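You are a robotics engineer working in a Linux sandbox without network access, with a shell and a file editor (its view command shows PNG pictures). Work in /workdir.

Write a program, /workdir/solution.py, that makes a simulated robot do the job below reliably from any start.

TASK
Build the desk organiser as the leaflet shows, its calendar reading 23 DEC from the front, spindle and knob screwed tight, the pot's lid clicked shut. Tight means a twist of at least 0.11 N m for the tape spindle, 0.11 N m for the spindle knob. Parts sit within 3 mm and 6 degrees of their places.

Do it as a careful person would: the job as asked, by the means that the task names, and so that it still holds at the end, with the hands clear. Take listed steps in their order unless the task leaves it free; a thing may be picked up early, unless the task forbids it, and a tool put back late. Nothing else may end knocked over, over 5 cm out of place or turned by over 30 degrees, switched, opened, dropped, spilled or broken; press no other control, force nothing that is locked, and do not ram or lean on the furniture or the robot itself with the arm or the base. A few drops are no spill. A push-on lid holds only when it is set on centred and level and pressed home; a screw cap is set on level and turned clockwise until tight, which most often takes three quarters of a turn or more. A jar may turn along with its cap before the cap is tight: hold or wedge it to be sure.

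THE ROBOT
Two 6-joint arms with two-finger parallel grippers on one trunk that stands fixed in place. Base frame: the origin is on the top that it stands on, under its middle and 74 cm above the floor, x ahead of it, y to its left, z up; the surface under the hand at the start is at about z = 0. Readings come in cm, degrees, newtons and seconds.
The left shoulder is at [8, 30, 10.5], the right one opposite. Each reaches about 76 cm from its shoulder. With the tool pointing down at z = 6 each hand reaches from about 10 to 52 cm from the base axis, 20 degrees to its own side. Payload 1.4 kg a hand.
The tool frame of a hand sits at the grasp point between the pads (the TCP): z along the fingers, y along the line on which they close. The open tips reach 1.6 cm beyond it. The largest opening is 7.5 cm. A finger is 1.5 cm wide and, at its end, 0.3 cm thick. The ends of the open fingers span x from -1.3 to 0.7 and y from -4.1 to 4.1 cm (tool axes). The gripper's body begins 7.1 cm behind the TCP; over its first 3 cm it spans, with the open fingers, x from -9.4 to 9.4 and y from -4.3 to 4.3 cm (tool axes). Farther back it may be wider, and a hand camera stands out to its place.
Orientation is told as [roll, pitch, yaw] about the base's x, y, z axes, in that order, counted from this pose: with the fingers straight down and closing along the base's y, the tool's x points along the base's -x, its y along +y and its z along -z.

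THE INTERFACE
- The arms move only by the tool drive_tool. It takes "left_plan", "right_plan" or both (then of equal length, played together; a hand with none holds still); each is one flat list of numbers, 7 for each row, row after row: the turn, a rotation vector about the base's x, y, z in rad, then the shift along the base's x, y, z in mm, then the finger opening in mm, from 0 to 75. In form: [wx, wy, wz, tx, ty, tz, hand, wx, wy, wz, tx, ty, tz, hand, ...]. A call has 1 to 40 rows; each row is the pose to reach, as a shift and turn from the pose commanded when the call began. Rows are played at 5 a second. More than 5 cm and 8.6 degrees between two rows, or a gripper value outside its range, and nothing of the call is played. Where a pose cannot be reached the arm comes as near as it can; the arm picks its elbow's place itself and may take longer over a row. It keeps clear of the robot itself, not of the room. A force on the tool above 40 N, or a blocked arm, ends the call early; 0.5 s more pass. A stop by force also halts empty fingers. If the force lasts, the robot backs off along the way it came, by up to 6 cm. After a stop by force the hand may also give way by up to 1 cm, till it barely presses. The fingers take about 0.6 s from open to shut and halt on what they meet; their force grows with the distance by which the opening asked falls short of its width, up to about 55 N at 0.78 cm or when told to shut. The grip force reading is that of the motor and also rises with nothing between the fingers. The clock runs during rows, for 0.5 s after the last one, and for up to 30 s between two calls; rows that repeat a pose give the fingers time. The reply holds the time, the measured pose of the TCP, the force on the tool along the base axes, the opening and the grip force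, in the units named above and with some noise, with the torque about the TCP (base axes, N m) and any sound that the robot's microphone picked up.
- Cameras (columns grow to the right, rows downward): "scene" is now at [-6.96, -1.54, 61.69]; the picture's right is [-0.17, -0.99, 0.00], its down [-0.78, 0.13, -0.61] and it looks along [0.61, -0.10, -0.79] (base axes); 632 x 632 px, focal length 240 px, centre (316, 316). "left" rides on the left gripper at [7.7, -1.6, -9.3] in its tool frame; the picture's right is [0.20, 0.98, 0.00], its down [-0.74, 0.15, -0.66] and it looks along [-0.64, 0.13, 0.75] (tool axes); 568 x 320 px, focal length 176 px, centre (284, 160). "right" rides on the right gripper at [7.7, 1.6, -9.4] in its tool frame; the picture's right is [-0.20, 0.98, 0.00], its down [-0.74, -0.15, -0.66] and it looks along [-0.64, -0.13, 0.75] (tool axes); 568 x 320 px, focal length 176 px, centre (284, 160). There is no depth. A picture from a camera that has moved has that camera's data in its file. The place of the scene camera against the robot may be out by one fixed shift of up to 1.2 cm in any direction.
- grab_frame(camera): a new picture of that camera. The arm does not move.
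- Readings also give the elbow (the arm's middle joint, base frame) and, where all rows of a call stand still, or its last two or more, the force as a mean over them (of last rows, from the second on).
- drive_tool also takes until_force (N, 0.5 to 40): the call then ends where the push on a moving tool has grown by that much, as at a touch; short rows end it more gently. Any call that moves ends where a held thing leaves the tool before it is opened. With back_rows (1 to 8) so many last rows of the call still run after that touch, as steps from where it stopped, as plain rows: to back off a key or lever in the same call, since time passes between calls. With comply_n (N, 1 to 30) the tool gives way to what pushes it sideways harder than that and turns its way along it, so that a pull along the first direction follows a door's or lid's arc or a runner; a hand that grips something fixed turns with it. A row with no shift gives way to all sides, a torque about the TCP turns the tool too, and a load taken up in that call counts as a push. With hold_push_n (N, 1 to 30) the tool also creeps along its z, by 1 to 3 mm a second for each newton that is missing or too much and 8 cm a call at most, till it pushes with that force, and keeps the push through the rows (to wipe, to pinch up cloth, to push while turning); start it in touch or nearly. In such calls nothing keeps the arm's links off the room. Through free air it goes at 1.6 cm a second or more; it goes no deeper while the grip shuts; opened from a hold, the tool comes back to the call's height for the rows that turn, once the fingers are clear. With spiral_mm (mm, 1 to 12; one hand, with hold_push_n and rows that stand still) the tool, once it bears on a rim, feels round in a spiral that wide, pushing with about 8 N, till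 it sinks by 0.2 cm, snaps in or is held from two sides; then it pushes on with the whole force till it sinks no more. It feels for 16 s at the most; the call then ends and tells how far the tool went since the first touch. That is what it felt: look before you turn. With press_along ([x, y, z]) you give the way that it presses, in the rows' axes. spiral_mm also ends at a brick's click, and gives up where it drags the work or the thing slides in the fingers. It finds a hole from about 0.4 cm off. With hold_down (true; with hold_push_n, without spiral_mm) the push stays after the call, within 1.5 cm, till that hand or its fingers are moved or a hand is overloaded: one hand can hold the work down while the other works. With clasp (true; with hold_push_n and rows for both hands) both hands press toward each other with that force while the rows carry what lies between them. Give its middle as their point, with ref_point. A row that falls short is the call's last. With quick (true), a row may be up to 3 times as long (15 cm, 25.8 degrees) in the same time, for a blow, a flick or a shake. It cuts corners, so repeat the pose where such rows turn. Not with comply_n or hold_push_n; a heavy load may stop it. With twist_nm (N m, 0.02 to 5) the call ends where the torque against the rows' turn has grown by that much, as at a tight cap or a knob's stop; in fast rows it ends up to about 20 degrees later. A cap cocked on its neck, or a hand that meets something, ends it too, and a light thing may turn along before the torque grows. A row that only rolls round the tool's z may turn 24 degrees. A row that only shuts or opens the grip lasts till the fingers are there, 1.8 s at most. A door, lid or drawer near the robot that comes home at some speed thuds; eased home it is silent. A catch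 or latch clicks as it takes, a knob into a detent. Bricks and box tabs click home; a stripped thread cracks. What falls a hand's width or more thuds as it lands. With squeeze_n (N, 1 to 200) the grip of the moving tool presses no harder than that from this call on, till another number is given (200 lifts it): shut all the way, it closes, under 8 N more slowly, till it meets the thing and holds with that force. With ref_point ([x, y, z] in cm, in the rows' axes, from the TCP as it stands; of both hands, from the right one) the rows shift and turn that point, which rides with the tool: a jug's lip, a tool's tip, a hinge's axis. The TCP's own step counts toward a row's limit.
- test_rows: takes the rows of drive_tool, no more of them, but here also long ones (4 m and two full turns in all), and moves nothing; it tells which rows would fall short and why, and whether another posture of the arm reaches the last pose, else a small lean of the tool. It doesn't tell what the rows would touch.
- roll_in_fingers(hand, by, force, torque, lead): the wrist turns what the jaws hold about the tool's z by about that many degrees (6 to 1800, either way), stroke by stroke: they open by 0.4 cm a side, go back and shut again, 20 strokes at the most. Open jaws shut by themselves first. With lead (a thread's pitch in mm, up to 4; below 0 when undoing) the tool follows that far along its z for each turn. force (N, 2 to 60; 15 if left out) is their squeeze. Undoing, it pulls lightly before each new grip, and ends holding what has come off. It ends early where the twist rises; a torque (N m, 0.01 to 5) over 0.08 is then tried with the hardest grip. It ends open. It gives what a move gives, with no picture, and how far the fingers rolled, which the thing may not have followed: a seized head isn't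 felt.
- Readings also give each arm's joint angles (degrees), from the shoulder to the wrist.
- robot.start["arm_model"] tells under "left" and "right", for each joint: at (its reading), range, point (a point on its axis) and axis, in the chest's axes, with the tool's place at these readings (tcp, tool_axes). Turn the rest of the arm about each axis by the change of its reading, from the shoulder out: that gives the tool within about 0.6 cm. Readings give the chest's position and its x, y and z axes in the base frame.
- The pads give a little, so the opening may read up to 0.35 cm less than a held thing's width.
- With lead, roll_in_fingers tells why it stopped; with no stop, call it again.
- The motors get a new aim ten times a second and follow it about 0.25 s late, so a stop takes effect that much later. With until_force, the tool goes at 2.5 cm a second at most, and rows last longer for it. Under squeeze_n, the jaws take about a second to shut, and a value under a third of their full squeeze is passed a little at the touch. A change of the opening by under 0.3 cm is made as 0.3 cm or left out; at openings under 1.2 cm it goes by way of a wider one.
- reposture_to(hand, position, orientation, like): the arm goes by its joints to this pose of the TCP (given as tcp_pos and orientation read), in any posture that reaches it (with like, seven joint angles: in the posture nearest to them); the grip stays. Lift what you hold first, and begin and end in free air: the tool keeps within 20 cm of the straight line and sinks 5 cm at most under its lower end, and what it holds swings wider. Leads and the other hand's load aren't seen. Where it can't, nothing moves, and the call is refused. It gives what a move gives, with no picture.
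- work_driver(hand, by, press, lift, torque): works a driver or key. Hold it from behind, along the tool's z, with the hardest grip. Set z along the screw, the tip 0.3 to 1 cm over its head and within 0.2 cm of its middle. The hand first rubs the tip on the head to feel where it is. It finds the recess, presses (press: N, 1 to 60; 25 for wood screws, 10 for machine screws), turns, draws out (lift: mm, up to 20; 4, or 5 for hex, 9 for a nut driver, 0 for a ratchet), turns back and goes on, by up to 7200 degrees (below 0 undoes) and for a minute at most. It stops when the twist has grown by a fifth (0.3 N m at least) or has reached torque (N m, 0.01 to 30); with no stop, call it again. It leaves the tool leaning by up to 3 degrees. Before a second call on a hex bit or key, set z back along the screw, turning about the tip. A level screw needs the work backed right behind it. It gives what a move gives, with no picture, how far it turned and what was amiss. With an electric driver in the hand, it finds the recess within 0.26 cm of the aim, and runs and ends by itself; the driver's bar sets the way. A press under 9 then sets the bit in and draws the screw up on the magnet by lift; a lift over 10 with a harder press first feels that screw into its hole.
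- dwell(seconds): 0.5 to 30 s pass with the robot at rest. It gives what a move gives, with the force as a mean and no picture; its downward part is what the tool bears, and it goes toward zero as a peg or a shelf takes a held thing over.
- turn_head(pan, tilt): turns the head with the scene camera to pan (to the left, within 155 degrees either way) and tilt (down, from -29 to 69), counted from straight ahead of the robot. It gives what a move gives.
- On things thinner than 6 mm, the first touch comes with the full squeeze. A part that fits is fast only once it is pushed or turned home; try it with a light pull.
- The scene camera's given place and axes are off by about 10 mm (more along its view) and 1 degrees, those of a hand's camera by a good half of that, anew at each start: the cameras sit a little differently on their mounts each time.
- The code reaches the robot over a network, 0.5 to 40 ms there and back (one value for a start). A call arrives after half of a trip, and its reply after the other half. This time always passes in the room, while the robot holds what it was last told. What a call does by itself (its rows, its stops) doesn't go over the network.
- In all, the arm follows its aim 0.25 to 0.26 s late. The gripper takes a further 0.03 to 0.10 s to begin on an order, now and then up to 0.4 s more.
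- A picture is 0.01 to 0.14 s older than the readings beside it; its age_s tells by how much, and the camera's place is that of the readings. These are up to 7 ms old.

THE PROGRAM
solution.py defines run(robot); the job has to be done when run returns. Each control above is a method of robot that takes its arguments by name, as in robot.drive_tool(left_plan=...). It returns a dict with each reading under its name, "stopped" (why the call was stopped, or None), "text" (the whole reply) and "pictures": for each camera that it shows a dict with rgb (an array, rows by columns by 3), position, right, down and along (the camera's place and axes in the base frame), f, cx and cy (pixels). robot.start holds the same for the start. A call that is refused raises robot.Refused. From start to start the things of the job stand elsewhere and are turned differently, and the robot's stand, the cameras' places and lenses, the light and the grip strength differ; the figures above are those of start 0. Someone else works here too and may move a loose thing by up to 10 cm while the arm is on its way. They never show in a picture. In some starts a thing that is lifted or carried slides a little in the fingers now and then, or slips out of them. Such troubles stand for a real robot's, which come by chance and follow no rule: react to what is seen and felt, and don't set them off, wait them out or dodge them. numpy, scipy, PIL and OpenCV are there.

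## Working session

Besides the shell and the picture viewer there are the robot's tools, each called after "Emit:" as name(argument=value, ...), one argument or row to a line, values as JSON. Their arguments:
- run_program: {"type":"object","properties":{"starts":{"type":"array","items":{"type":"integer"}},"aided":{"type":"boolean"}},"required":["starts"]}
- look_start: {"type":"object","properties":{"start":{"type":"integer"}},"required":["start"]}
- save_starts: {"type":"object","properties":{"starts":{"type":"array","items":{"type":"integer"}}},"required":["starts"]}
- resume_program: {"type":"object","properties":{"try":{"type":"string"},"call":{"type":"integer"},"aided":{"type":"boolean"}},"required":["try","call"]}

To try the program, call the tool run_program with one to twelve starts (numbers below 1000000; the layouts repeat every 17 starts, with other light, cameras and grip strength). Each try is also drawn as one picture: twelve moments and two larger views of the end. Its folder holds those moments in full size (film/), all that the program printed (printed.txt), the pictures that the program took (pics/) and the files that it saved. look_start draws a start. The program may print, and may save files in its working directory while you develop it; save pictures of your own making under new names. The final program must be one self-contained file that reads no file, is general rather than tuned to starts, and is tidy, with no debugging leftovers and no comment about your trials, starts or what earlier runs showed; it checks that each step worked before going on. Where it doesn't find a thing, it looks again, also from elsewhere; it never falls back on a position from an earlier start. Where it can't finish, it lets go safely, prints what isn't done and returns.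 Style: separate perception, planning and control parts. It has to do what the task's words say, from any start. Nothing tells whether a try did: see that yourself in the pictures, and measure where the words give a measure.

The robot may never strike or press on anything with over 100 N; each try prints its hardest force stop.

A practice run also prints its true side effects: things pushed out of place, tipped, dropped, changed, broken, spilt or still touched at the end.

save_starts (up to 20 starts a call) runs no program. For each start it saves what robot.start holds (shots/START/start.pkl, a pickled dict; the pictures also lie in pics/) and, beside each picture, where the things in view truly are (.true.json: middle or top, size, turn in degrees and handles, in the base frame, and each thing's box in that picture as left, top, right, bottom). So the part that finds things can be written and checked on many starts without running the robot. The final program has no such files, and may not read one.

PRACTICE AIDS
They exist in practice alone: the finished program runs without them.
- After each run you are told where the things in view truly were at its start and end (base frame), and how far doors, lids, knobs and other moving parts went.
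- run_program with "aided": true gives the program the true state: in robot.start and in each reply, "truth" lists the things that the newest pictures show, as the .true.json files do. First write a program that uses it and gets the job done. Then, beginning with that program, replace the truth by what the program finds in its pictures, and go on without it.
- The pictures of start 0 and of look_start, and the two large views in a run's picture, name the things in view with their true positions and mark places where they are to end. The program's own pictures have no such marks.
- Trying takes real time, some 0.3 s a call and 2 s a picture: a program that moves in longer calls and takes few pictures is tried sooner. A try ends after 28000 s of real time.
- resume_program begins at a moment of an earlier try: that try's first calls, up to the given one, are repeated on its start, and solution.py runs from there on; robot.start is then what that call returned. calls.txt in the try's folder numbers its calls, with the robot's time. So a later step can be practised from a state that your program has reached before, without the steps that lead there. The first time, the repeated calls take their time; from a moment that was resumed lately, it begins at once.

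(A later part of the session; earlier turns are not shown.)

```bash
cd /workdir && ls runs && wc -l src/*.py exp/*.py dev/*.py && cat runs/008_start16/printed.txt | head -120
```

```text
002_start0
003_start2
003_start9
004_start0
005_start1
005_start13
005_start16
005_start3
005_start4
005_start5
005_start7
005_start9
006_start16
007_start16
008_start16
    11 src/00_head.py
   159 src/10_geometry.py
   109 src/20_shapes.py
    42 src/24_gripper.py
   170 src/25_kit.py
   250 src/30_vision.py
   167 src/35_belief.py
   353 src/40_world.py
   155 src/50_routes.py
   166 src/55_moves.py
    97 src/60_arm.py
   213 src/70_job.py
    23 exp/common1.py
    49 exp/e1.py
    19 exp/e2.py
    15 exp/e3.py
    70 exp/trace.py
    40 dev/c1.py
     9 dev/c2.py
    13 dev/c3.py
    31 dev/c4.py
    33 dev/c5.py
    19 dev/d1.py
    53 dev/f1.py
   217 dev/k1.py
    20 dev/lib.py
     6 dev/m0.py
    11 dev/m1.py
    19 dev/m10.py
     5 dev/m2.py
    15 dev/m3.py
    31 dev/m4.py
    32 dev/m5.py
    17 dev/m6.py
    15 dev/m7.py
    21 dev/m8.py
    13 dev/m9.py
    34 dev/mw.py
    17 dev/ov.py
    31 dev/p1.py
    13 dev/p2.py
    28 dev/prof.py
     9 dev/q1.py
     6 dev/q2.py
    15 dev/q3.py
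     9 dev/q4.py
    20 dev/r1.py
    10 dev/rp.py
    34 dev/t1.py
    18 dev/t2.py
    87 dev/trk.py
    25 dev/util.py
  3044 total
FIRST 29
MOVE call 29 cpu 0 spindle right [ 31.8 -50.    4.5] lean0 yaw50 -> [ 26.5 -26.6   5.6] lean0 yaw8 seat
   > 30 drive_tool {} t 71.4 F [-0.9, -0.9, 0.3] grip 7.51 0.0  []
   > 31 drive_tool {} t 77.1 F [0.6, -0.1, 0.4] grip 4.01 0.1  []
  look 32 right 
  pick spindle seen True [0.01 0.01 0.01] [-0.08  0.04  0.  ]
  settle [ 0.16 -0.01 -0.04] [-0.13  0.45 -0.33]
   > 33 drive_tool {} t 79.6 F [-3.3, 2.3, 0.0] grip 4.01 0.1  []
  settle [ 0.19 -0.01  0.3 ] [ 0.56  0.17 -0.26]
   > 34 drive_tool {} t 80.7 F [1.1, -1.2, 0.6] grip 4.01 0.1  []
  settle [-0.09 -0.06  0.22] [-0.02 -0.39  0.17]
   > 35 drive_tool {} t 81.7 F [-0.6, 0.5, -0.7] grip 4.01 0.1  []
  settle [-0.04 -0.03  0.02] [ 0.08 -0.17  0.27]
   > 36 drive_tool {'squeeze_n': 25} t 83.4 F [-0.6, 0.2, -1.2] grip 2.48 21.8  []
  gripped 2.48 2.6
   > 37 drive_tool {} t 85.1 F [0.2, 0.7, -2.2] grip 2.48 21.9  []
   > 38 drive_tool {} t 89.5 F [0.3, -0.3, 0.1] grip 2.48 22.2  []
  look 39 right 
  held True True [-0.06 -0.06  3.1 ] [-0.75  0.12  0.17]
   > 40 drive_tool {} t 91.3 F [-0.4, 0.1, -0.7] grip 2.48 21.6  []
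  look 41 right 
  held True True [0.03 0.05 1.24] [-0.13 -0.47  0.12]
  settle [-0.07 -0.   -0.04] [-0.44  0.2   0.12]
   > 42 drive_tool {} t 92.4 F [-3.9, -0.9, -2.0] grip 2.48 22.1  []
  settle [ 0.05 -0.13  0.  ] [ 0.12 -0.15  0.32]
   > 43 drive_tool {} t 93.3 F [1.3, -0.1, -1.0] grip 2.48 21.8  []
  settle [-0.04  0.08  0.04] [ 0.02  0.16 -0.17]
   > 44 drive_tool {} t 94.3 F [-0.7, 0.2, -0.9] grip 2.48 22.3  []
  settle [-0.    0.12  0.03] [-0.27  0.05 -0.17]
   > 45 drive_tool {} t 95.2 F [-1.2, 0.5, -1.1] grip 2.48 22.4  []
   > 46 drive_tool {} t 97.1 F [0.3, -0.5, 2.1] grip 2.48 22.2  []
  entered 0.9 [0.01 0.07 0.62]
  down [0.01 0.07 0.62]
  look 47 right 
  held True True [-0.01  0.04  0.65] [-0.17  0.04 -0.18]
   > 48 drive_tool {'twist_nm': 0.15} t 99.6 F [0.7, 0.2, -0.4] grip 2.48 21.9  []
  turn 26.13 [ 0.11 -0.07  0.65] [0.19, -0.14, 0.01] [-0.22 -0.43  0.43 -0.62 -0.08  0.49]
   > 49 drive_tool {'twist_nm': 0.15} t 102.4 F [1.8, -0.2, -0.2] grip 2.48 21.8  []
  turn 51.46 [ 0.11 -0.09  0.64] [0.05, 0.13, 0.06] [-0.35 -0.3   0.39  0.26 -0.23  0.42]
   > 50 drive_tool {'twist_nm': 0.15} t 104.3 F [0.9, 0.0, -0.4] grip 2.48 22.5  []
  turn 79.04 [ 0.11 -0.06  0.66] [-0.08, -0.24, 0.02] [-0.48 -0.42  0.55  0.05 -0.3  -0.01]
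   > 51 drive_tool {} t 105.2 F [1.1, 0.3, 0.9] grip 3.6 0.1  []
   > 52 drive_tool {} t 110.9 F [1.2, 0.8, 0.7] grip 3.6 0.1  []
  look 53 right 
  stroke 0 True [-0.06 -0.04  0.67] [ 30.66 -14.18   0.02] -92.06
  truth [{'name': 'organiser base', 'centre': [30.9, -15.4, 1.5], 'size': [32.0, 14.0, 3.0], 'yaw': -93.0, 'tilt': 0, 'foot_top_z': [0.0, 3.0]}]
  settle [-0.03 -0.04 -0.06] [-0.29  1.51  0.  ]
   > 54 drive_tool {} t 112.2 F [-1.3, -1.2, 0.5] grip 3.6 0.0  []
  settle [ 0.06 -0.01  0.1 ] [-0.07  0.03  0.06]
   > 55 drive_tool {'squeeze_n': 15} t 114.0 F [-0.5, -1.1, 0.3] grip 2.52 15.9  []
   > 56 drive_tool {'twist_nm': 0.15} t 116.8 F [4.0, 0.5, 2.3] grip 2.52 15.9  []
  turn -35.95 [-0.03  0.03  0.67] [0.02, -0.02, 0.06] [-0.26 -0.12  0.08 -0.51 -0.22  0.24]
   > 57 drive_tool {'twist_nm': 0.15} t 118.7 F [-1.2, -0.5, 0.4] grip 2.52 15.5  []
  turn -11.33 [-0.08  0.04  0.65] [-0.11, 0.01, 0.0] [-0.32  0.16 -0.16 -0.39 -0.21  0.36]
   > 58 drive_tool {'twist_nm': 0.15} t 121.0 F [0.9, 2.0, -0.2] grip 2.52 16.1  []
  turn 12.78 [-0.08  0.04  0.64] [-0.22, 0.03, 0.06] [-0.08 -0.31  0.27 -0.41  0.03  0.38]
   > 59 drive_tool {'twist_nm': 0.15} t 123.0 F [2.1, 0.5, -0.2] grip 2.52 15.5  []
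  turn 37.02 [-0.07  0.07  0.65] [-0.12, 0.22, 0.07] [-0.09 -0.13  0.13 -0.22  0.17  0.64]
   > 60 drive_tool {'twist_nm': 0.15} t 124.9 F [2.6, 1.1, 0.3] grip 2.52 16.0  []
  turn 62.92 [0.06 0.07 0.65] [-0.16, 0.18, 0.05] [-0.07 -0.45  0.36 -0.21  0.58  0.25]
   > 61 drive_tool {'twist_nm': 0.15} t 126.8 F [1.9, -0.4, -1.3] grip 2.52 15.0  []
  turn 91.61 [0.05 0.09 0.66] [-0.02, 0.1, 0.05] [-0.45 -0.35  0.38  0.06  0.21 -0.01]
   > 62 drive_tool {} t 127.7 F [2.6, 0.3, 0.2] grip 3.6 0.0  []
   > 63 drive_tool {} t 133.8 F [-0.2, -0.7, 0.8] grip 3.6 0.1  []
  look 64 right 
  stroke 1 True [-0.07 -0.05  0.64] [ 30.69 -14.2    0.03] -92.02
  truth [{'name': 'organiser base', 'centre': [30.9, -15.4, 1.5], 'size': [32.0, 14.0, 3.0], 'yaw': -93.0, 'tilt': 0, 'foot_top_z': [0.0, 3.0]}]
  settle [ 0.02 -0.13  0.14] [ 1.31 -1.88  0.02]
   > 65 drive_tool {} t 135.3 F [0.7, 1.3, -0.3] grip 3.6 0.0  []
  settle [ 0.1   0.05 -0.02] [ 0.1  -0.1   0.12]
   > 66 drive_tool {} t 136.2 F [-1.3, 0.1, -0.7] grip 3.6 0.0  []
  settle [0.05 0.01 0.05] [ 0.29  0.01 -0.08]
   > 67 drive_tool {'squeeze_n': 15} t 138.0 F [1.0, -0.8, 0.5] grip 2.52 14.6  []
   > 68 drive_tool {'twist_nm': 0.15} t 141.1 F [-2.4, -0.3, -0.2] grip 2.52 14.8  []
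  turn -33.95 [-0.06  0.01  0.6 ] [0.01, -0.05, 0.06] [-0.24  0.14 -0.18 -0.33  0.09  0.56]
   > 69 drive_tool {'twist_nm': 0.15} t 143.0 F [0.0, 1.0, -0.7] grip 2.52 14.8  []
  turn -9.02 [-0.04  0.07  0.6 ] [0.21, 0.09, 0.1] [-0.59  0.05 -0.02 -0.42 -0.2   0.1 ]
   > 70 drive_tool {'twist_nm': 0.15} t 144.9 F [0.9, 0.3, 0.5] grip 2.52 15.3  []
  turn 15.28 [-0.02  0.11  0.6 ] [0.04, 0.04, 0.07] [-0.55 -0.17  0.24 -0.24 -0.31  0.22]
   > 71 drive_tool {'twist_nm': 0.15} t 146.9 F [1.4, 0.0, 0.0] grip 2.52 14.7  []
  turn 39.98 [0.01 0.1  0.61] [-0.08, 0.01, 0.07] [-0.24 -0.47  0.42 -0.03 -0.09  0.21]
   > 72 drive_tool {'twist_nm': 0.15} t 148.8 F [1.4, 1.3, 0.4] grip 2.52 14.9  []
  turn 65.93 [0.04 0.08 0.57] [-0.05, 0.17, 0.06] [-0.3  -0.26  0.19  0.29  0.01  0.24]
   > 73 drive_tool {'twist_nm': 0.15} t 150.7 F [2.1, 0.0, -0.2] grip 2.52 15.3  []
  turn 94.28 [0.11 0.04 0.58] [-0.06, 0.12, 0.07] [-0.21 -0.5   0.44  0.22  0.34  0.44]
   > 74 drive_tool {} t 151.8 F [1.5, -1.1, 0.4] grip 3.6 0.1  []
   > 75 drive_tool {} t 157.9 F [1.2, -0.7, 0.9] grip 3.6 0.1  []
  look 76 right 
  stroke 2 True [-0.07 -0.05  0.58] [ 30.69 -14.21   0.03] -91.87
  truth [{'name': 'organiser base', 'centre': [30.9, -15.4, 1.5], 'size': [32.0, 14.0, 3.0], 'yaw': -93.0, 'tilt': 0, 'foot_top_z': [0.0, 3.0]}]
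  settle [-0.03  0.02 -0.12] [ 0.7  -0.59  0.  ]
   > 77 drive_tool {} t 159.2 F [0.6, 1.2, 0.5] grip 3.6 0.1  []
  settle [ 0.06  0.02 -0.03] [0.33 0.01 0.09]
   > 78 drive_tool {'squeeze_n': 15} t 160.9 F [0.8, 0.9, -0.6] grip 2.52 13.6  []
   > 79 drive_tool {'twist_nm': 0.15} t 164.1 F [-2.0, 0.0, 0.1] grip 2.52 13.6  []
  turn -34.39 [-0.03  0.03  0.54] [-0.05, -0.04, 0.04] [-0.49  0.46 -0.42 -0.02  0.01  0.41]
   > 80 drive_tool {'twist_nm': 0.15} t 166.1 F [2.6, 1.9, 3.1] grip 2.52 13.9  []
  turn -9.24 [-0.02  0.03  0.55] [0.0, 0.06, -0.01] [-0.48  0.23 -0.11 -0.3  -0.05  0.12]
   > 81 drive_tool {'twist_nm': 0.15} t 168.8 F [-0.2, 0.7, -0.8] grip 2.52 13.7  []
  turn 15.22 [-0.07  0.04  0.56] [0.06, -0.09, 0.06] [-0.53 -0.3   0.3  -0.09 -0.03  0.35]
   > 82 drive_tool {'twist_nm': 0.15} t 171.1 F [1.5, -0.7, 1.4] grip 2.52 13.7  []
  turn 39.98 [-0.05  0.07  0.53] [0.05, 0.02, 0.08] [-0.4  -0.03  0.05  0.21 -0.26  0.27]
   > 83 drive_tool {'twist_nm': 0.15} t 173.0 F [1.8, 0.7, 0.6] grip 2.52 13.8  []
  turn 65.81 [-0.04  0.06  0.53] [0.04, 0.08, 0.04] [-0.56 -0.14  0.22  0.08 -0.47  0.3 ]
   > 84 drive_tool {'twist_nm': 0.15} t 174.9 F [-0.3, 0.5, 1.1] grip 2.52 13.6  []
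  turn 93.72 [-0.03  0.05  0.51] [-0.04, -0.25, 0.02] [-0.27 -0.27  0.25  0.07 -0.18  0.39]
   > 85 drive_tool {} t 176.3 F [0.1, 0.6, 0.4] grip 3.6 0.1  []
   > 86 drive_tool {} t 182.4 F [0.7, 1.7, -1.9] grip 3.6 0.1  []
  look 87 right 
  stroke 3 True [-0.05 -0.06  0.54] [ 30.7  -14.22   0.03] -91.97
  truth [{'name': 'organiser base', 'centre': [30.9, -15.4, 1.5], 'size': [32.0, 14.0, 3.0], 'yaw': -93.0, 'tilt': 0, 'foot_top_z': [0.0, 3.0]}]
  settle [ 0.13 -0.05  0.05] [-1.12  0.35  0.  ]
   > 88 drive_tool {} t 183.7 F [-2.3, 0.8, 0.0] grip 3.6 0.1  []
  settle [-0.02 -0.12  0.01] [-0.31 -0.01  0.22]
   > 89 drive_tool {} t 184.6 F [-2.3, 0.5, -1.3] grip 3.6 0.1  []
  settle [ 0.04  0.13 -0.05] [0.21 0.25 0.05]
   > 90 drive_tool {} t 185.5 F [2.9, -1.9, 0.4] grip 3.6 0.1  []
  settle [0.08 0.04 0.08] [ 0.4  -0.16 -0.05]
   > 91 drive_tool {} t 186.4 F [-0.5, -0.4, -1.1] grip 3.6 0.0  []
   > 92 drive_tool {'squeeze_n': 15} t 188.1 F [0.7, -0.8, -0.6] grip 2.52 13.1  []
```

```bash
cd /workdir && cat src/00_head.py src/10_geometry.py src/20_shapes.py src/24_gripper.py
```

```text
import collections
import functools
import itertools
import math

import cv2
import numpy as np
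from scipy import ndimage
from scipy.sparse.csgraph import dijkstra
from scipy.spatial import ConvexHull
from scipy.spatial.transform import Rotation
# ---------------------------------------------------------------------------
# Geometry (cm and radians; poses are 4 x 4 matrices)
# ---------------------------------------------------------------------------

DEG = math.pi / 180
X, Y, Z = np.eye(3)
TOOL_DOWN = np.diag([-1.0, 1.0, -1.0])


def unit(v):
    v = np.asarray(v, float)
    return v / np.maximum(np.linalg.norm(v, axis=-1, keepdims=True), 1e-12)


def norm(v):
    return float(np.linalg.norm(v))


def rot(vector):
    return cv2.Rodrigues(np.asarray(vector, float))[0]


def rotvec(matrix):
    return Rotation.from_matrix(matrix[:3, :3]).as_rotvec()


def rot_about(axis, angle):
    i, j = (axis + 1) % 3, (axis + 2) % 3
    r = np.zeros(np.shape(angle) + (3, 3))
    r[..., axis, axis] = 1
    r[..., i, i] = r[..., j, j] = np.cos(angle)
    r[..., j, i] = np.sin(angle)
    r[..., i, j] = -r[..., j, i]
    return r


rot_x, rot_y, rot_z = (functools.partial(rot_about, axis) for axis in range(3))


def rot_between(a, b):
    """The shortest turn that takes direction a to direction b."""
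    axis = np.cross(unit(a), unit(b))
    return rot(unit(axis) * math.atan2(norm(axis), unit(a) @ unit(b)))


def pose(position=(0, 0, 0), rotation=np.eye(3)):
    t = np.zeros(np.broadcast_shapes(np.shape(position)[:-1], rotation.shape[:-2]) + (4, 4))
    t[..., :3, :3], t[..., :3, 3], t[..., 3, 3] = rotation, position, 1
    return t


def inverse(t):
    return pose(-t[:3, :3].T @ t[:3, 3], t[:3, :3].T)


def apply(t, points):
    return np.asarray(points, float) @ t[:3, :3].T + t[:3, 3]


def apply_each(poses, points):
    return points @ poses[:, :3, :3].swapaxes(1, 2) + poses[:, None, :3, 3]


def shifted(t, shift):
    return pose(t[..., :3, 3] + shift, t[..., :3, :3])


def turned(t, rotation, about):
    """Pose t turned about a point."""
    return pose(about + rotation @ (t[:3, 3] - about), rotation @ t[:3, :3])


def nudged(t, step):
    """Pose t moved by a shift and a turn, both in its own axes."""
    return t @ pose(step[:3], rot(step[3:]))


def difference(a, b):
    """The step that nudges pose a into pose b."""
    d = inverse(a) @ b
    return np.r_[d[:3, 3], rotvec(d)]


def adjoint(t):
    """Carries a nudge of pose t over to the axes that t is given in."""
    r = t[:3, :3]
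    return np.block([[r, np.cross(np.eye(3), t[:3, 3]) @ r], [0 * r, r]])


def between(a, b, share):
    return nudged(a, share * difference(a, b))


def yaw_of(t):
    return math.atan2(t[1, 0], t[0, 0])


def wrap(angle, period=2 * math.pi):
    return (angle + period / 2) % period - period / 2


def angle_between(a, b):
    return math.acos(float(np.clip(unit(a) @ unit(b), -1, 1)))


def hand_pose(position, yaw=0.0, lean=0.0):
    """A tool pose; lean swings the fingers from straight down toward the heading."""
    return pose(position, rot_z(yaw) @ rot_y(-lean) @ TOOL_DOWN)


class Chain:
    """Kinematics of one arm: turret, shoulder, elbow, wrist pitch, wrist yaw and roll."""

    SHOULDER = np.array([2.0, 0.0, 10.49])
    UPPER, FORE, WRIST = 26.4, 25.22, 7.4
    TOOL = np.array([4.4, 0.0, 16.634])
    BEND = 13.77 * DEG
    LOW = np.array([-120, -60, 32, -87, -70, -117]) * DEG
    HIGH = np.array([120, 100, 160, 87.5, 70, 117]) * DEG

    def __init__(self, foot):
        self.foot = np.array([foot[0], foot[1], 0.0])

    def frames(self, joints):
        """Points on the six joint axes, the axes, and the tool pose."""
        q = np.moveaxis(joints, -1, 0)
        turret = rot_z(q[0])
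        shoulder = self.foot + turret @ self.SHOULDER
        elbow = shoulder + turret @ rot_y(q[1]) @ Z * self.UPPER
        wrist = elbow + turret @ rot_y(q[1] + q[2] - self.BEND) @ Z * self.FORE
        pitched = turret @ rot_y(q[1] + q[2] + q[3])
        centre = wrist + pitched @ Z * self.WRIST
        rotation = pitched @ rot_x(q[4]) @ rot_z(q[5])
        side = turret @ Y
        points = np.stack([self.foot + 0 * side, shoulder, elbow, wrist, centre, centre], -2)
        axes = np.stack([turret @ Z, side, side, side, pitched @ X, rotation @ Z], -2)
        return points, axes, pose(centre + rotation @ self.TOOL, rotation)

    def forward(self, joints):
        return self.frames(joints)[2]

    def solve(self, tool):
        """Joint angles for a tool pose; beyond its length the arm is stretched."""
        x, y, z = np.moveaxis(tool[..., :3, 3] - tool[..., :3, :3] @ self.TOOL - self.foot, -1, 0)
        turret = np.arctan2(y, x)
        r = rot_z(-turret) @ tool[..., :3, :3]
        pitch = np.arctan2(r[..., 0, 2], r[..., 2, 2]) % (2 * math.pi)
        out = np.hypot(x, y) - self.SHOULDER[0] - self.WRIST * np.sin(pitch)
        up = z - self.SHOULDER[2] - self.WRIST * np.cos(pitch)
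        cosine = (out ** 2 + up ** 2 - self.UPPER ** 2 - self.FORE ** 2) / (2 * self.UPPER * self.FORE)
        bend = np.arccos(np.clip(cosine, -1, 1))
        shoulder = np.arctan2(out, up) - np.arctan2(self.FORE * np.sin(bend), self.UPPER + self.FORE * np.cos(bend))
        elbow = bend + self.BEND
        return np.stack([turret, shoulder, elbow, pitch - shoulder - elbow,
                         -np.arcsin(np.clip(r[..., 1, 2], -1, 1)), np.arctan2(r[..., 1, 0], r[..., 1, 1])], -1)

    def margin(self, joints):
        """How far the nearest joint is from its end; below zero when out of reach."""
        return np.minimum(joints - self.LOW, self.HIGH - joints).min(-1)
# ---------------------------------------------------------------------------
# Shapes: convex solids, and the edges by which a camera can locate them
# ---------------------------------------------------------------------------

UNSEEN, OUTLINE, SHADE = 0, 1, 2


def edge_rows(start, end, face_a, face_b, alone, both, step=0.25, trim=0.1):
    """Samples along one edge: point, tangent, the normals of its two faces, and how
    it looks when one of the faces is in view (alone) or both are."""
    start, end = np.asarray(start, float), np.asarray(end, float)
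    length = norm(end - start)
    trim = trim if length > 1 else 0
    count = max(1, round((length - 2 * trim) / step))
    along = trim + (length - 2 * trim) * (np.arange(count) + 0.5) / count
    tangent = (end - start) / length
    rest = np.r_[tangent, face_a, face_b, alone, both, (length - 2 * trim) / count]
    return np.c_[start + along[:, None] * tangent, np.tile(rest, (count, 1))]


def rim_edges(polygon, z, alone, both, up=1, step=0.25):
    """The rim of a hole in a level face; the polygon runs anticlockwise."""
    corners = np.c_[polygon, np.full(len(polygon), z)]
    return np.vstack([edge_rows(a, b, up * Z, unit(np.cross(Z, b - a)), alone, both, step)
                      for a, b in zip(corners, np.roll(corners, -1, axis=0))])


def circle(radius, centre=(0, 0), sides=32):
    angles = 2 * math.pi * np.arange(sides) / sides
    return np.c_[np.cos(angles), np.sin(angles)] * radius + centre


def rectangle(length, width, centre=(0, 0)):
    return np.array([[-1, -1], [1, -1], [1, 1], [-1, 1]]) * [length / 2, width / 2] + centre


class Solid:
    """The convex hull of some corners."""

    def __init__(self, corners):
        self.hull = ConvexHull(np.asarray(corners, float))
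        self.corners = self.hull.points[self.hull.vertices]
        _, first = np.unique(self.hull.equations.round(4) + 0.0, axis=0, return_index=True)
        self.planes = self.hull.equations[first]
        self.centre = (self.corners.min(0) + self.corners.max(0)) / 2
        self.radius = np.linalg.norm(self.corners - self.centre, axis=1).max()

    def edges(self, step=0.25):
        hull, rows = self.hull, []
        for face, neighbours in enumerate(hull.neighbors):
            for corner, other in enumerate(neighbours):
                a, b = hull.equations[face, :3], hull.equations[other, :3]
                if other > face and a @ b < 0.9999:
                    ends = hull.points[np.delete(hull.simplices[face], corner)]
                    rows.append(edge_rows(*ends, a, b, OUTLINE, SHADE if a @ b < 0.75 else UNSEEN, step))
        return np.vstack(rows)

    def surface(self, step):
        """Points spread over the faces."""
        rows = [self.corners]
        for plane in self.planes:
            face = self.corners[abs(self.corners @ plane[:3] + plane[3]) < 1e-3]
            count = math.ceil(np.linalg.norm(face - face[0], axis=1).max() / step * 2)
            u, v = (np.array(np.triu_indices(count + 1)) / count)[..., None]
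            points = np.vstack([face[0] + u * (a - face[0]) + (1 - v) * (b - face[0])
                                for a, b in itertools.combinations(face[1:], 2)])
            rows.append(points[np.unique((points / step).round(), axis=0, return_index=True)[1]])
        points = np.vstack(rows)
        return points[np.unique((points / min(step / 2.5, 0.25 + step / 8)).round(), axis=0, return_index=True)[1]]

    def distance(self, points):
        """Below zero inside; outside it is never more than the true distance."""
        return (points @ self.planes[:, :3].T + self.planes[:, 3]).max(-1)

    def hides(self, eye, points, margin):
        """Which sight lines from the eye to the points pass through the grown solid."""
        outside = self.planes[:, :3] @ eye + self.planes[:, 3] - margin
        rate = (points - eye) @ self.planes[:, :3].T
        crossing = -outside / np.where(abs(rate) < 1e-9, 1e-9, rate)
        enter = np.where(rate < 0, crossing, 0).max(1)
        return enter < np.where(rate >= 0, crossing, 1).min(1)


def prism(polygon, low, high):
    return Solid([(x, y, z) for x, y in polygon for z in (low, high)])


def turned_solid(*profile):
    """A round solid from pairs of radius and height."""
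    return Solid([(x, y, z) for radius, z in profile for x, y in circle(radius)])


def box(low, high):
    return Solid(list(itertools.product(*zip(low, high))))


class Shape:
    """A rigid thing of one colour: its solids and its edges."""

    def __init__(self, colour, solids, marks=(), plain=(), step=0.25, edges=None):
        self.colour = colour
        self.solids = list(solids) + list(plain)
        self.edges = np.vstack([s.edges(step) for s in solids] + list(marks)) if edges is None else edges
        self.corners = np.vstack([s.corners for s in self.solids] or [self.edges[:, :3]])
        self.size = np.ptp(self.corners, axis=0)
        self.radius = np.linalg.norm(self.corners, axis=1).max()

    def distance(self, points):
        return np.min([s.distance(points) for s in self.solids], axis=0)
# ---------------------------------------------------------------------------
# The gripper, in the tool's axes
# ---------------------------------------------------------------------------

WIDEST = 7.5
# Sections of a finger: z, the x of its belly, and its thickness. Its back lies at x = 0.7.
FINGER = np.array([(1.6, -0.55, 0.28), (0.8, -1.24, 0.42), (-0.5, -2.22, 0.65), (-1.2, -2.7, 0.8),
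                   (-2.0, -3.24, 1.13), (-3.4, -4.5, 1.71), (-4.8, -5.9, 2.29), (-5.8, -7.3, 2.45),
                   (-6.3, -9.2, 2.45), (-7.1, -9.2, 2.45)])


def finger_solid(first, last, side):
    return Solid([(x, side * y, z) for z, belly, thickness in FINGER[first:last + 1]
                  for x in (belly, 0.7) for y in (0, thickness)])


FINGER_SOLIDS = [(side, finger_solid(*span, side)) for side in (1, -1) for span in ((0, 3), (3, 7), (7, 9))]
RAIL = box((-9.4, -4.3, -9.3), (0.7, 4.3, -7.1))
MOTOR = prism(circle(3.0, (-4.4, 0), 12), -19.0, -9.3)
CAMERA_ARM = Solid([(x, side * y, z) for side in (1, -1) for x, y, z in
                    ((0.7, 2.5, -9.3), (0.7, 2.5, -13.5), (7.0, 3.2, -8.6), (9.6, 3.2, -8.2), (10.2, 3.2, -12.5))])


def finger_shape(opening):
    """The fingers' edges as the hand's own camera sees them."""
    rows = []
    for side in (1, -1):
        def at(x, y, z):
            return x, side * (y + opening / 2), z
        for a, b in ((at(0.7, 0.3, 1.45), at(0.7, 0.74, -1.0)), (at(0.7, 0.88, -1.4), at(0.7, 2.29, -4.8))):
            rows.append(edge_rows(a, b, X, side * Y, OUTLINE, UNSEEN, trim=0))
        belly = [at(-0.64, 0, 1.45), at(-1.24, 0, 0.8), at(-2.22, 0, -0.5), at(-3.24, 0, -2.0)]
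        for a, b in zip(belly, belly[1:]):
            rows.append(edge_rows(a, b, -side * Y, unit((-1, 0, 0.7)), OUTLINE, UNSEEN, trim=0))
        rows.append(edge_rows(at(0.7, 0, 1.6), at(0.7, 0.16, 1.6), X, Z, OUTLINE, UNSEEN))
    return Shape("black", [], edges=np.vstack(rows))


def gripper_solids(opening):
    """The gripper's solids, each with its pose in the tool's axes."""
    fingers = [(solid, pose(side * opening / 2 * Y)) for side, solid in FINGER_SOLIDS]
    return fingers + [(RAIL, np.eye(4)), (MOTOR, np.eye(4))]
```

```bash
cd /workdir && cat src/25_kit.py
```

```text
# ---------------------------------------------------------------------------
# The kit. The base's x runs to the right and its y to the back; a part's origin is its middle.
# ---------------------------------------------------------------------------

BASE_TOP, WELL_FLOOR, SLOT_FLOOR = 1.8, 1.2, 0.6
STUD, STUD_LENGTH, SPINDLE_LENGTH = (12.7, -3.6), 0.9, 5.0
SLOTS = [(-10.5, y) for y in (4.8, 1.6, -1.6, -4.8)]
CUP_WELLS = [(x, 3.8) for x in (-1.5, 4.7, 10.9)]
CUBE_WELLS = [(-2.8, -1.8), (1.2, -1.8)]
BAR_WELL, POT_WELL, POT_HEIGHT = (-0.8, -5.4), (6.6, -3.6), 3.2
RACK_SLOTS = [(x, 6.5) for x in (-8.4, -2.8, 2.8, 8.4)]
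RACK_SLOT_FLOOR = 0.4

UPRIGHT, LYING, OVERTURNED = np.eye(3), rot_x(90 * DEG), rot_x(180 * DEG)
QUARTER_TURNS = sorted(Rotation.create_group("O").as_matrix().round(), key=lambda turn: -np.trace(turn))
# The outward, rightward and upward directions of a block's faces.
FACES = {"front": (-Y, X, Z), "right": (X, Y, Z), "back": (Y, -X, Z), "left": (-X, -Y, Z),
         "top": (Z, X, Y), "bottom": (-Z, X, -Y)}
PRINT_GRAIN = 0.1
ROUND = 36


def lettering(text, width, height, ink=1):
    """A print, as brightness over a square of 8 cm."""
    sheet = np.zeros((200, 500), np.uint8)
    cv2.putText(sheet, text, (30, 150), cv2.FONT_HERSHEY_SIMPLEX, 5, 255, 22)
    x, y, columns, rows = cv2.boundingRect(sheet)
    if text == "1":
        columns = 2 * columns - 20
        sheet[y + rows - 18:y + rows, x:x + columns] = 255
    half = round(width / PRINT_GRAIN / 2), round(height / PRINT_GRAIN / 2)
    letters = cv2.resize(sheet[y:y + rows, x:x + columns], (2 * half[0], 2 * half[1]), interpolation=cv2.INTER_AREA)
    return ink * ndimage.gaussian_filter(np.pad(letters / 255, [(40 - half[1],), (40 - half[0],)]), 1.0)


def mouth(radius):
    """How a vessel's open end looks: a bright rim round a shaded inside."""
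    return ndimage.gaussian_filter(1.0 * (np.hypot(*(np.mgrid[:80, :80] - 39.5)) * PRINT_GRAIN > radius), 1.0)


# The pads close along an axis, round one of some points, which lies one of some depths beyond the TCP.
# lean limits the angle between the fingers and the part's own downward direction.
Grip = collections.namedtuple("Grip", "closing width points depths lean")


class Kind:
    """One piece of the kit: its shape, how it can lie and be held, and where it belongs on the base.

    rests are the attitudes in which it is put down, falls those in which it may also end up, turns
    those that leave its outline as it is, and prints what tells the turns apart. spins is the
    number of equal ways round its own z. It goes into its seat on the carrier by the length entry,
    and is fastened by "screw", by "click" or not at all. key is the solid and colour to seek."""

    def __init__(self, name, shape, seat=None, grips=(), rests=(UPRIGHT,), falls=(), turns=(UPRIGHT,), prints=None,
                 spins=1, carrier="base", entry=None, fastening=None, key=None, period=180):
        self.name, self.shape, self.grips, self.carrier, self.fastening = name, shape, grips, carrier, fastening
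        self.rests, self.falls, self.turns, self.prints, self.period = rests, falls, turns, prints or {}, period
        self.round = spins == ROUND
        self.board = "tray" if self.round else "rack"
        self.spins = pose(rotation=rot_z(np.arange(spins) * 2 * math.pi / spins))
        self.key_corners, self.key_colour = key or (shape.corners, shape.colour)
        self.seat = None if seat is None else pose((*seat[0], seat[1] - shape.corners[:, 2].min()))
        self.entry = entry or (seat and BASE_TOP - seat[1])


def base_kind():
    marks = [rim_edges(rectangle(9.12, 0.72, at), BASE_TOP, SHADE, SHADE) for at in SLOTS]
    wells = [circle(2.46, at, 48) for at in CUP_WELLS] + [rectangle(3.72, 3.72, at) for at in CUBE_WELLS]
    wells += [rectangle(7.72, 1.72, BAR_WELL), circle(2.26, POT_WELL, 48)]
    marks += [rim_edges(well, BASE_TOP, UNSEEN, SHADE) for well in wells]
    stud = prism(circle(0.3, STUD, 8), BASE_TOP, BASE_TOP + STUD_LENGTH)
    return Kind("base", Shape("wood", [prism(rectangle(32, 14), 0, BASE_TOP)], marks, [stud]), period=360)


def board_kind(name, height, extras=()):
    return Kind(name, Shape("wood", [prism(rectangle(23, 25), 0, height)], plain=extras, step=0.4))


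def leaflet_kind():
    def card(low, high, margin):
        return [(s * math.sin(30 * DEG) + back, side * (21 - margin), s * math.cos(30 * DEG))
                for s in (low, high) for side in (1, -1) for back in (0, 0.1)]
    strut = Solid(card(0.2, 20, 1) + [(19, 20, 0), (19, -20, 0)])
    return Kind("leaflet", Shape("white", [Solid(card(0, 30, 0))], plain=[strut], step=0.5),
                key=(np.array(card(0.8, 29, 1.2)), "print"))


def vessel_kind(name, colour, radius, height, at):
    shape = Shape(colour, [prism(circle(radius), -height / 2, height / 2)],
                  [rim_edges(circle(radius - 0.25), height / 2, SHADE, SHADE)])
    heights = (height / 2 - 2.2, height / 2 - 1.0, 1.5 - height / 2) if height > 4 else (0.2,)
    grip = Grip(Y, 2 * radius, [z * Z for z in heights], (0.6, 1.0), 180)
    return Kind(name, shape, (at, WELL_FLOOR), [grip], (UPRIGHT, LYING), turns=(UPRIGHT, OVERTURNED),
                prints={"top": mouth(radius - 0.25)}, spins=ROUND)


def roll_kind(colour, level):
    cores = [rim_edges(circle(1.5), up * 0.75, OUTLINE, OUTLINE, up) for up in (1, -1)]
    shape = Shape(colour, [prism(circle(2.3), -0.75, 0.75)], cores)
    grip = Grip(Y, 4.6, [0 * Z], (1.1, 1.35), 180)
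    return Kind(f"{colour} roll", shape, (STUD, BASE_TOP + 1.5 * level), [grip], falls=(LYING,),
                spins=ROUND, entry=SPINDLE_LENGTH - 1.5 * level)


def divider_kind(colour, height, at):
    arc = np.linspace(0, math.pi / 2, 7)
    half = [(4.5, -height / 2)] + [(2.5 + 2 * math.cos(a), height / 2 - 2 + 2 * math.sin(a)) for a in arc]
    shape = Shape(colour, [Solid([(side * x, y, z) for x, z in half for side in (1, -1) for y in (0.3, -0.3)])])
    grip = Grip(Y, 0.6, [(height / 2 - 1.2) * Z], (0.2, 0.7), 40)
    return Kind(f"{colour} divider", shape, (at, SLOT_FLOOR), [grip], (), (LYING,), spins=2, period=360)


def block_kind(name, colour, size, seat, prints, depths, period):
    half = np.array(size) / 2
    turns = [turn for turn in QUARTER_TURNS if np.allclose(abs(turn @ half), half)]
    grips = [Grip(side * axis, width, [0 * Z], depths, 180)
             for axis, width in zip((X, Y, Z), size) for side in (1, -1) if width < WIDEST - 1]
    return Kind(name, Shape(colour, [box(-half, half)]), seat, grips, turns=turns, prints=prints, period=period)


def cube_kind(colour, digits, at):
    prints = {face: lettering(digit, 1.75, 2.55) for face, digit in zip(FACES, digits)}
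    return block_kind(f"{colour} cube", colour, (3.6, 3.6, 3.6), (at, WELL_FLOOR + 0.1), prints, (0.8, 1.5), 90)


def bar_kind():
    months = {"front": "DEC", "top": "NOV", "back": "OCT"}
    prints = {face: lettering(month, 3.3, 1.15, -1) for face, month in months.items()}
    return block_kind("month bar", "white", (7.6, 1.6, 1.6), (BAR_WELL, WELL_FLOOR), prints, (1.2, 1.65), 180)


def spindle_kind():
    top = SPINDLE_LENGTH / 2
    stud = prism(circle(0.3, sides=8), top, top + STUD_LENGTH)
    shape = Shape("wood", [turned_solid((1.3, -top), (1.3, top - 0.2), (1.1, top))], plain=[stud])
    return Kind("spindle", shape, (STUD, BASE_TOP), [Grip(Y, 2.6, [1.0 * Z], (0.3, 1.0), 180)], falls=(LYING,),
                spins=ROUND, entry=STUD_LENGTH, fastening="screw", key=(stud.corners, "metal"), period=360)


def knob_kind():
    shape = Shape("brown", [turned_solid((1.68, -0.75), (1.68, 0.55), (1.4, 0.75))])
    return Kind("knob", shape, (STUD, BASE_TOP + SPINDLE_LENGTH), [Grip(Y, 3.3, [0 * Z], (1.1, 1.35), 30)],
                spins=ROUND, entry=STUD_LENGTH, fastening="screw")


def lid_kind():
    disc = turned_solid((2.2, -0.75), (2.2, -0.33), (2.0, -0.25))
    handle = turned_solid((0.62, -0.25), (0.8, 1.05), (0.55, 1.25))
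    shape = Shape("brown", [disc, handle], plain=[prism(circle(1.9, sides=16), -1.25, -0.75)])
    return Kind("lid", shape, (POT_WELL, WELL_FLOOR + POT_HEIGHT - 0.5), [Grip(Y, 1.6, [0.5 * Z], (1.1, 1.35), 30)],
                spins=ROUND, carrier="pot", entry=0.5, fastening="click")


FIXTURES = [base_kind(), board_kind("tray", 0.8),
            board_kind("rack", 1.6, [box((-9.8, -9.2, 1.6), (-6.2, -3.8, 2.3))]), leaflet_kind()]
# The parts, in the order of the leaflet's steps.
PARTS = [
    spindle_kind(),
    roll_kind("pink", 0), roll_kind("green", 1), roll_kind("blue", 2),
    knob_kind(),
    divider_kind("teal", 9.5, SLOTS[0]), divider_kind("orange", 8.0, SLOTS[1]),
    divider_kind("yellow", 6.5, SLOTS[2]), divider_kind("white", 5.0, SLOTS[3]),
    cube_kind("teal", "286701", CUBE_WELLS[0]), cube_kind("orange", "352401", CUBE_WELLS[1]),
    bar_kind(),
    vessel_kind("pot", "white", 2.2, POT_HEIGHT, POT_WELL),
    lid_kind(),
    vessel_kind("teal cup", "teal", 2.4, 9.0, CUP_WELLS[0]),
    vessel_kind("orange cup", "orange", 2.4, 7.5, CUP_WELLS[1]),
    vessel_kind("yellow cup", "yellow", 2.4, 6.0, CUP_WELLS[2]),
]
```

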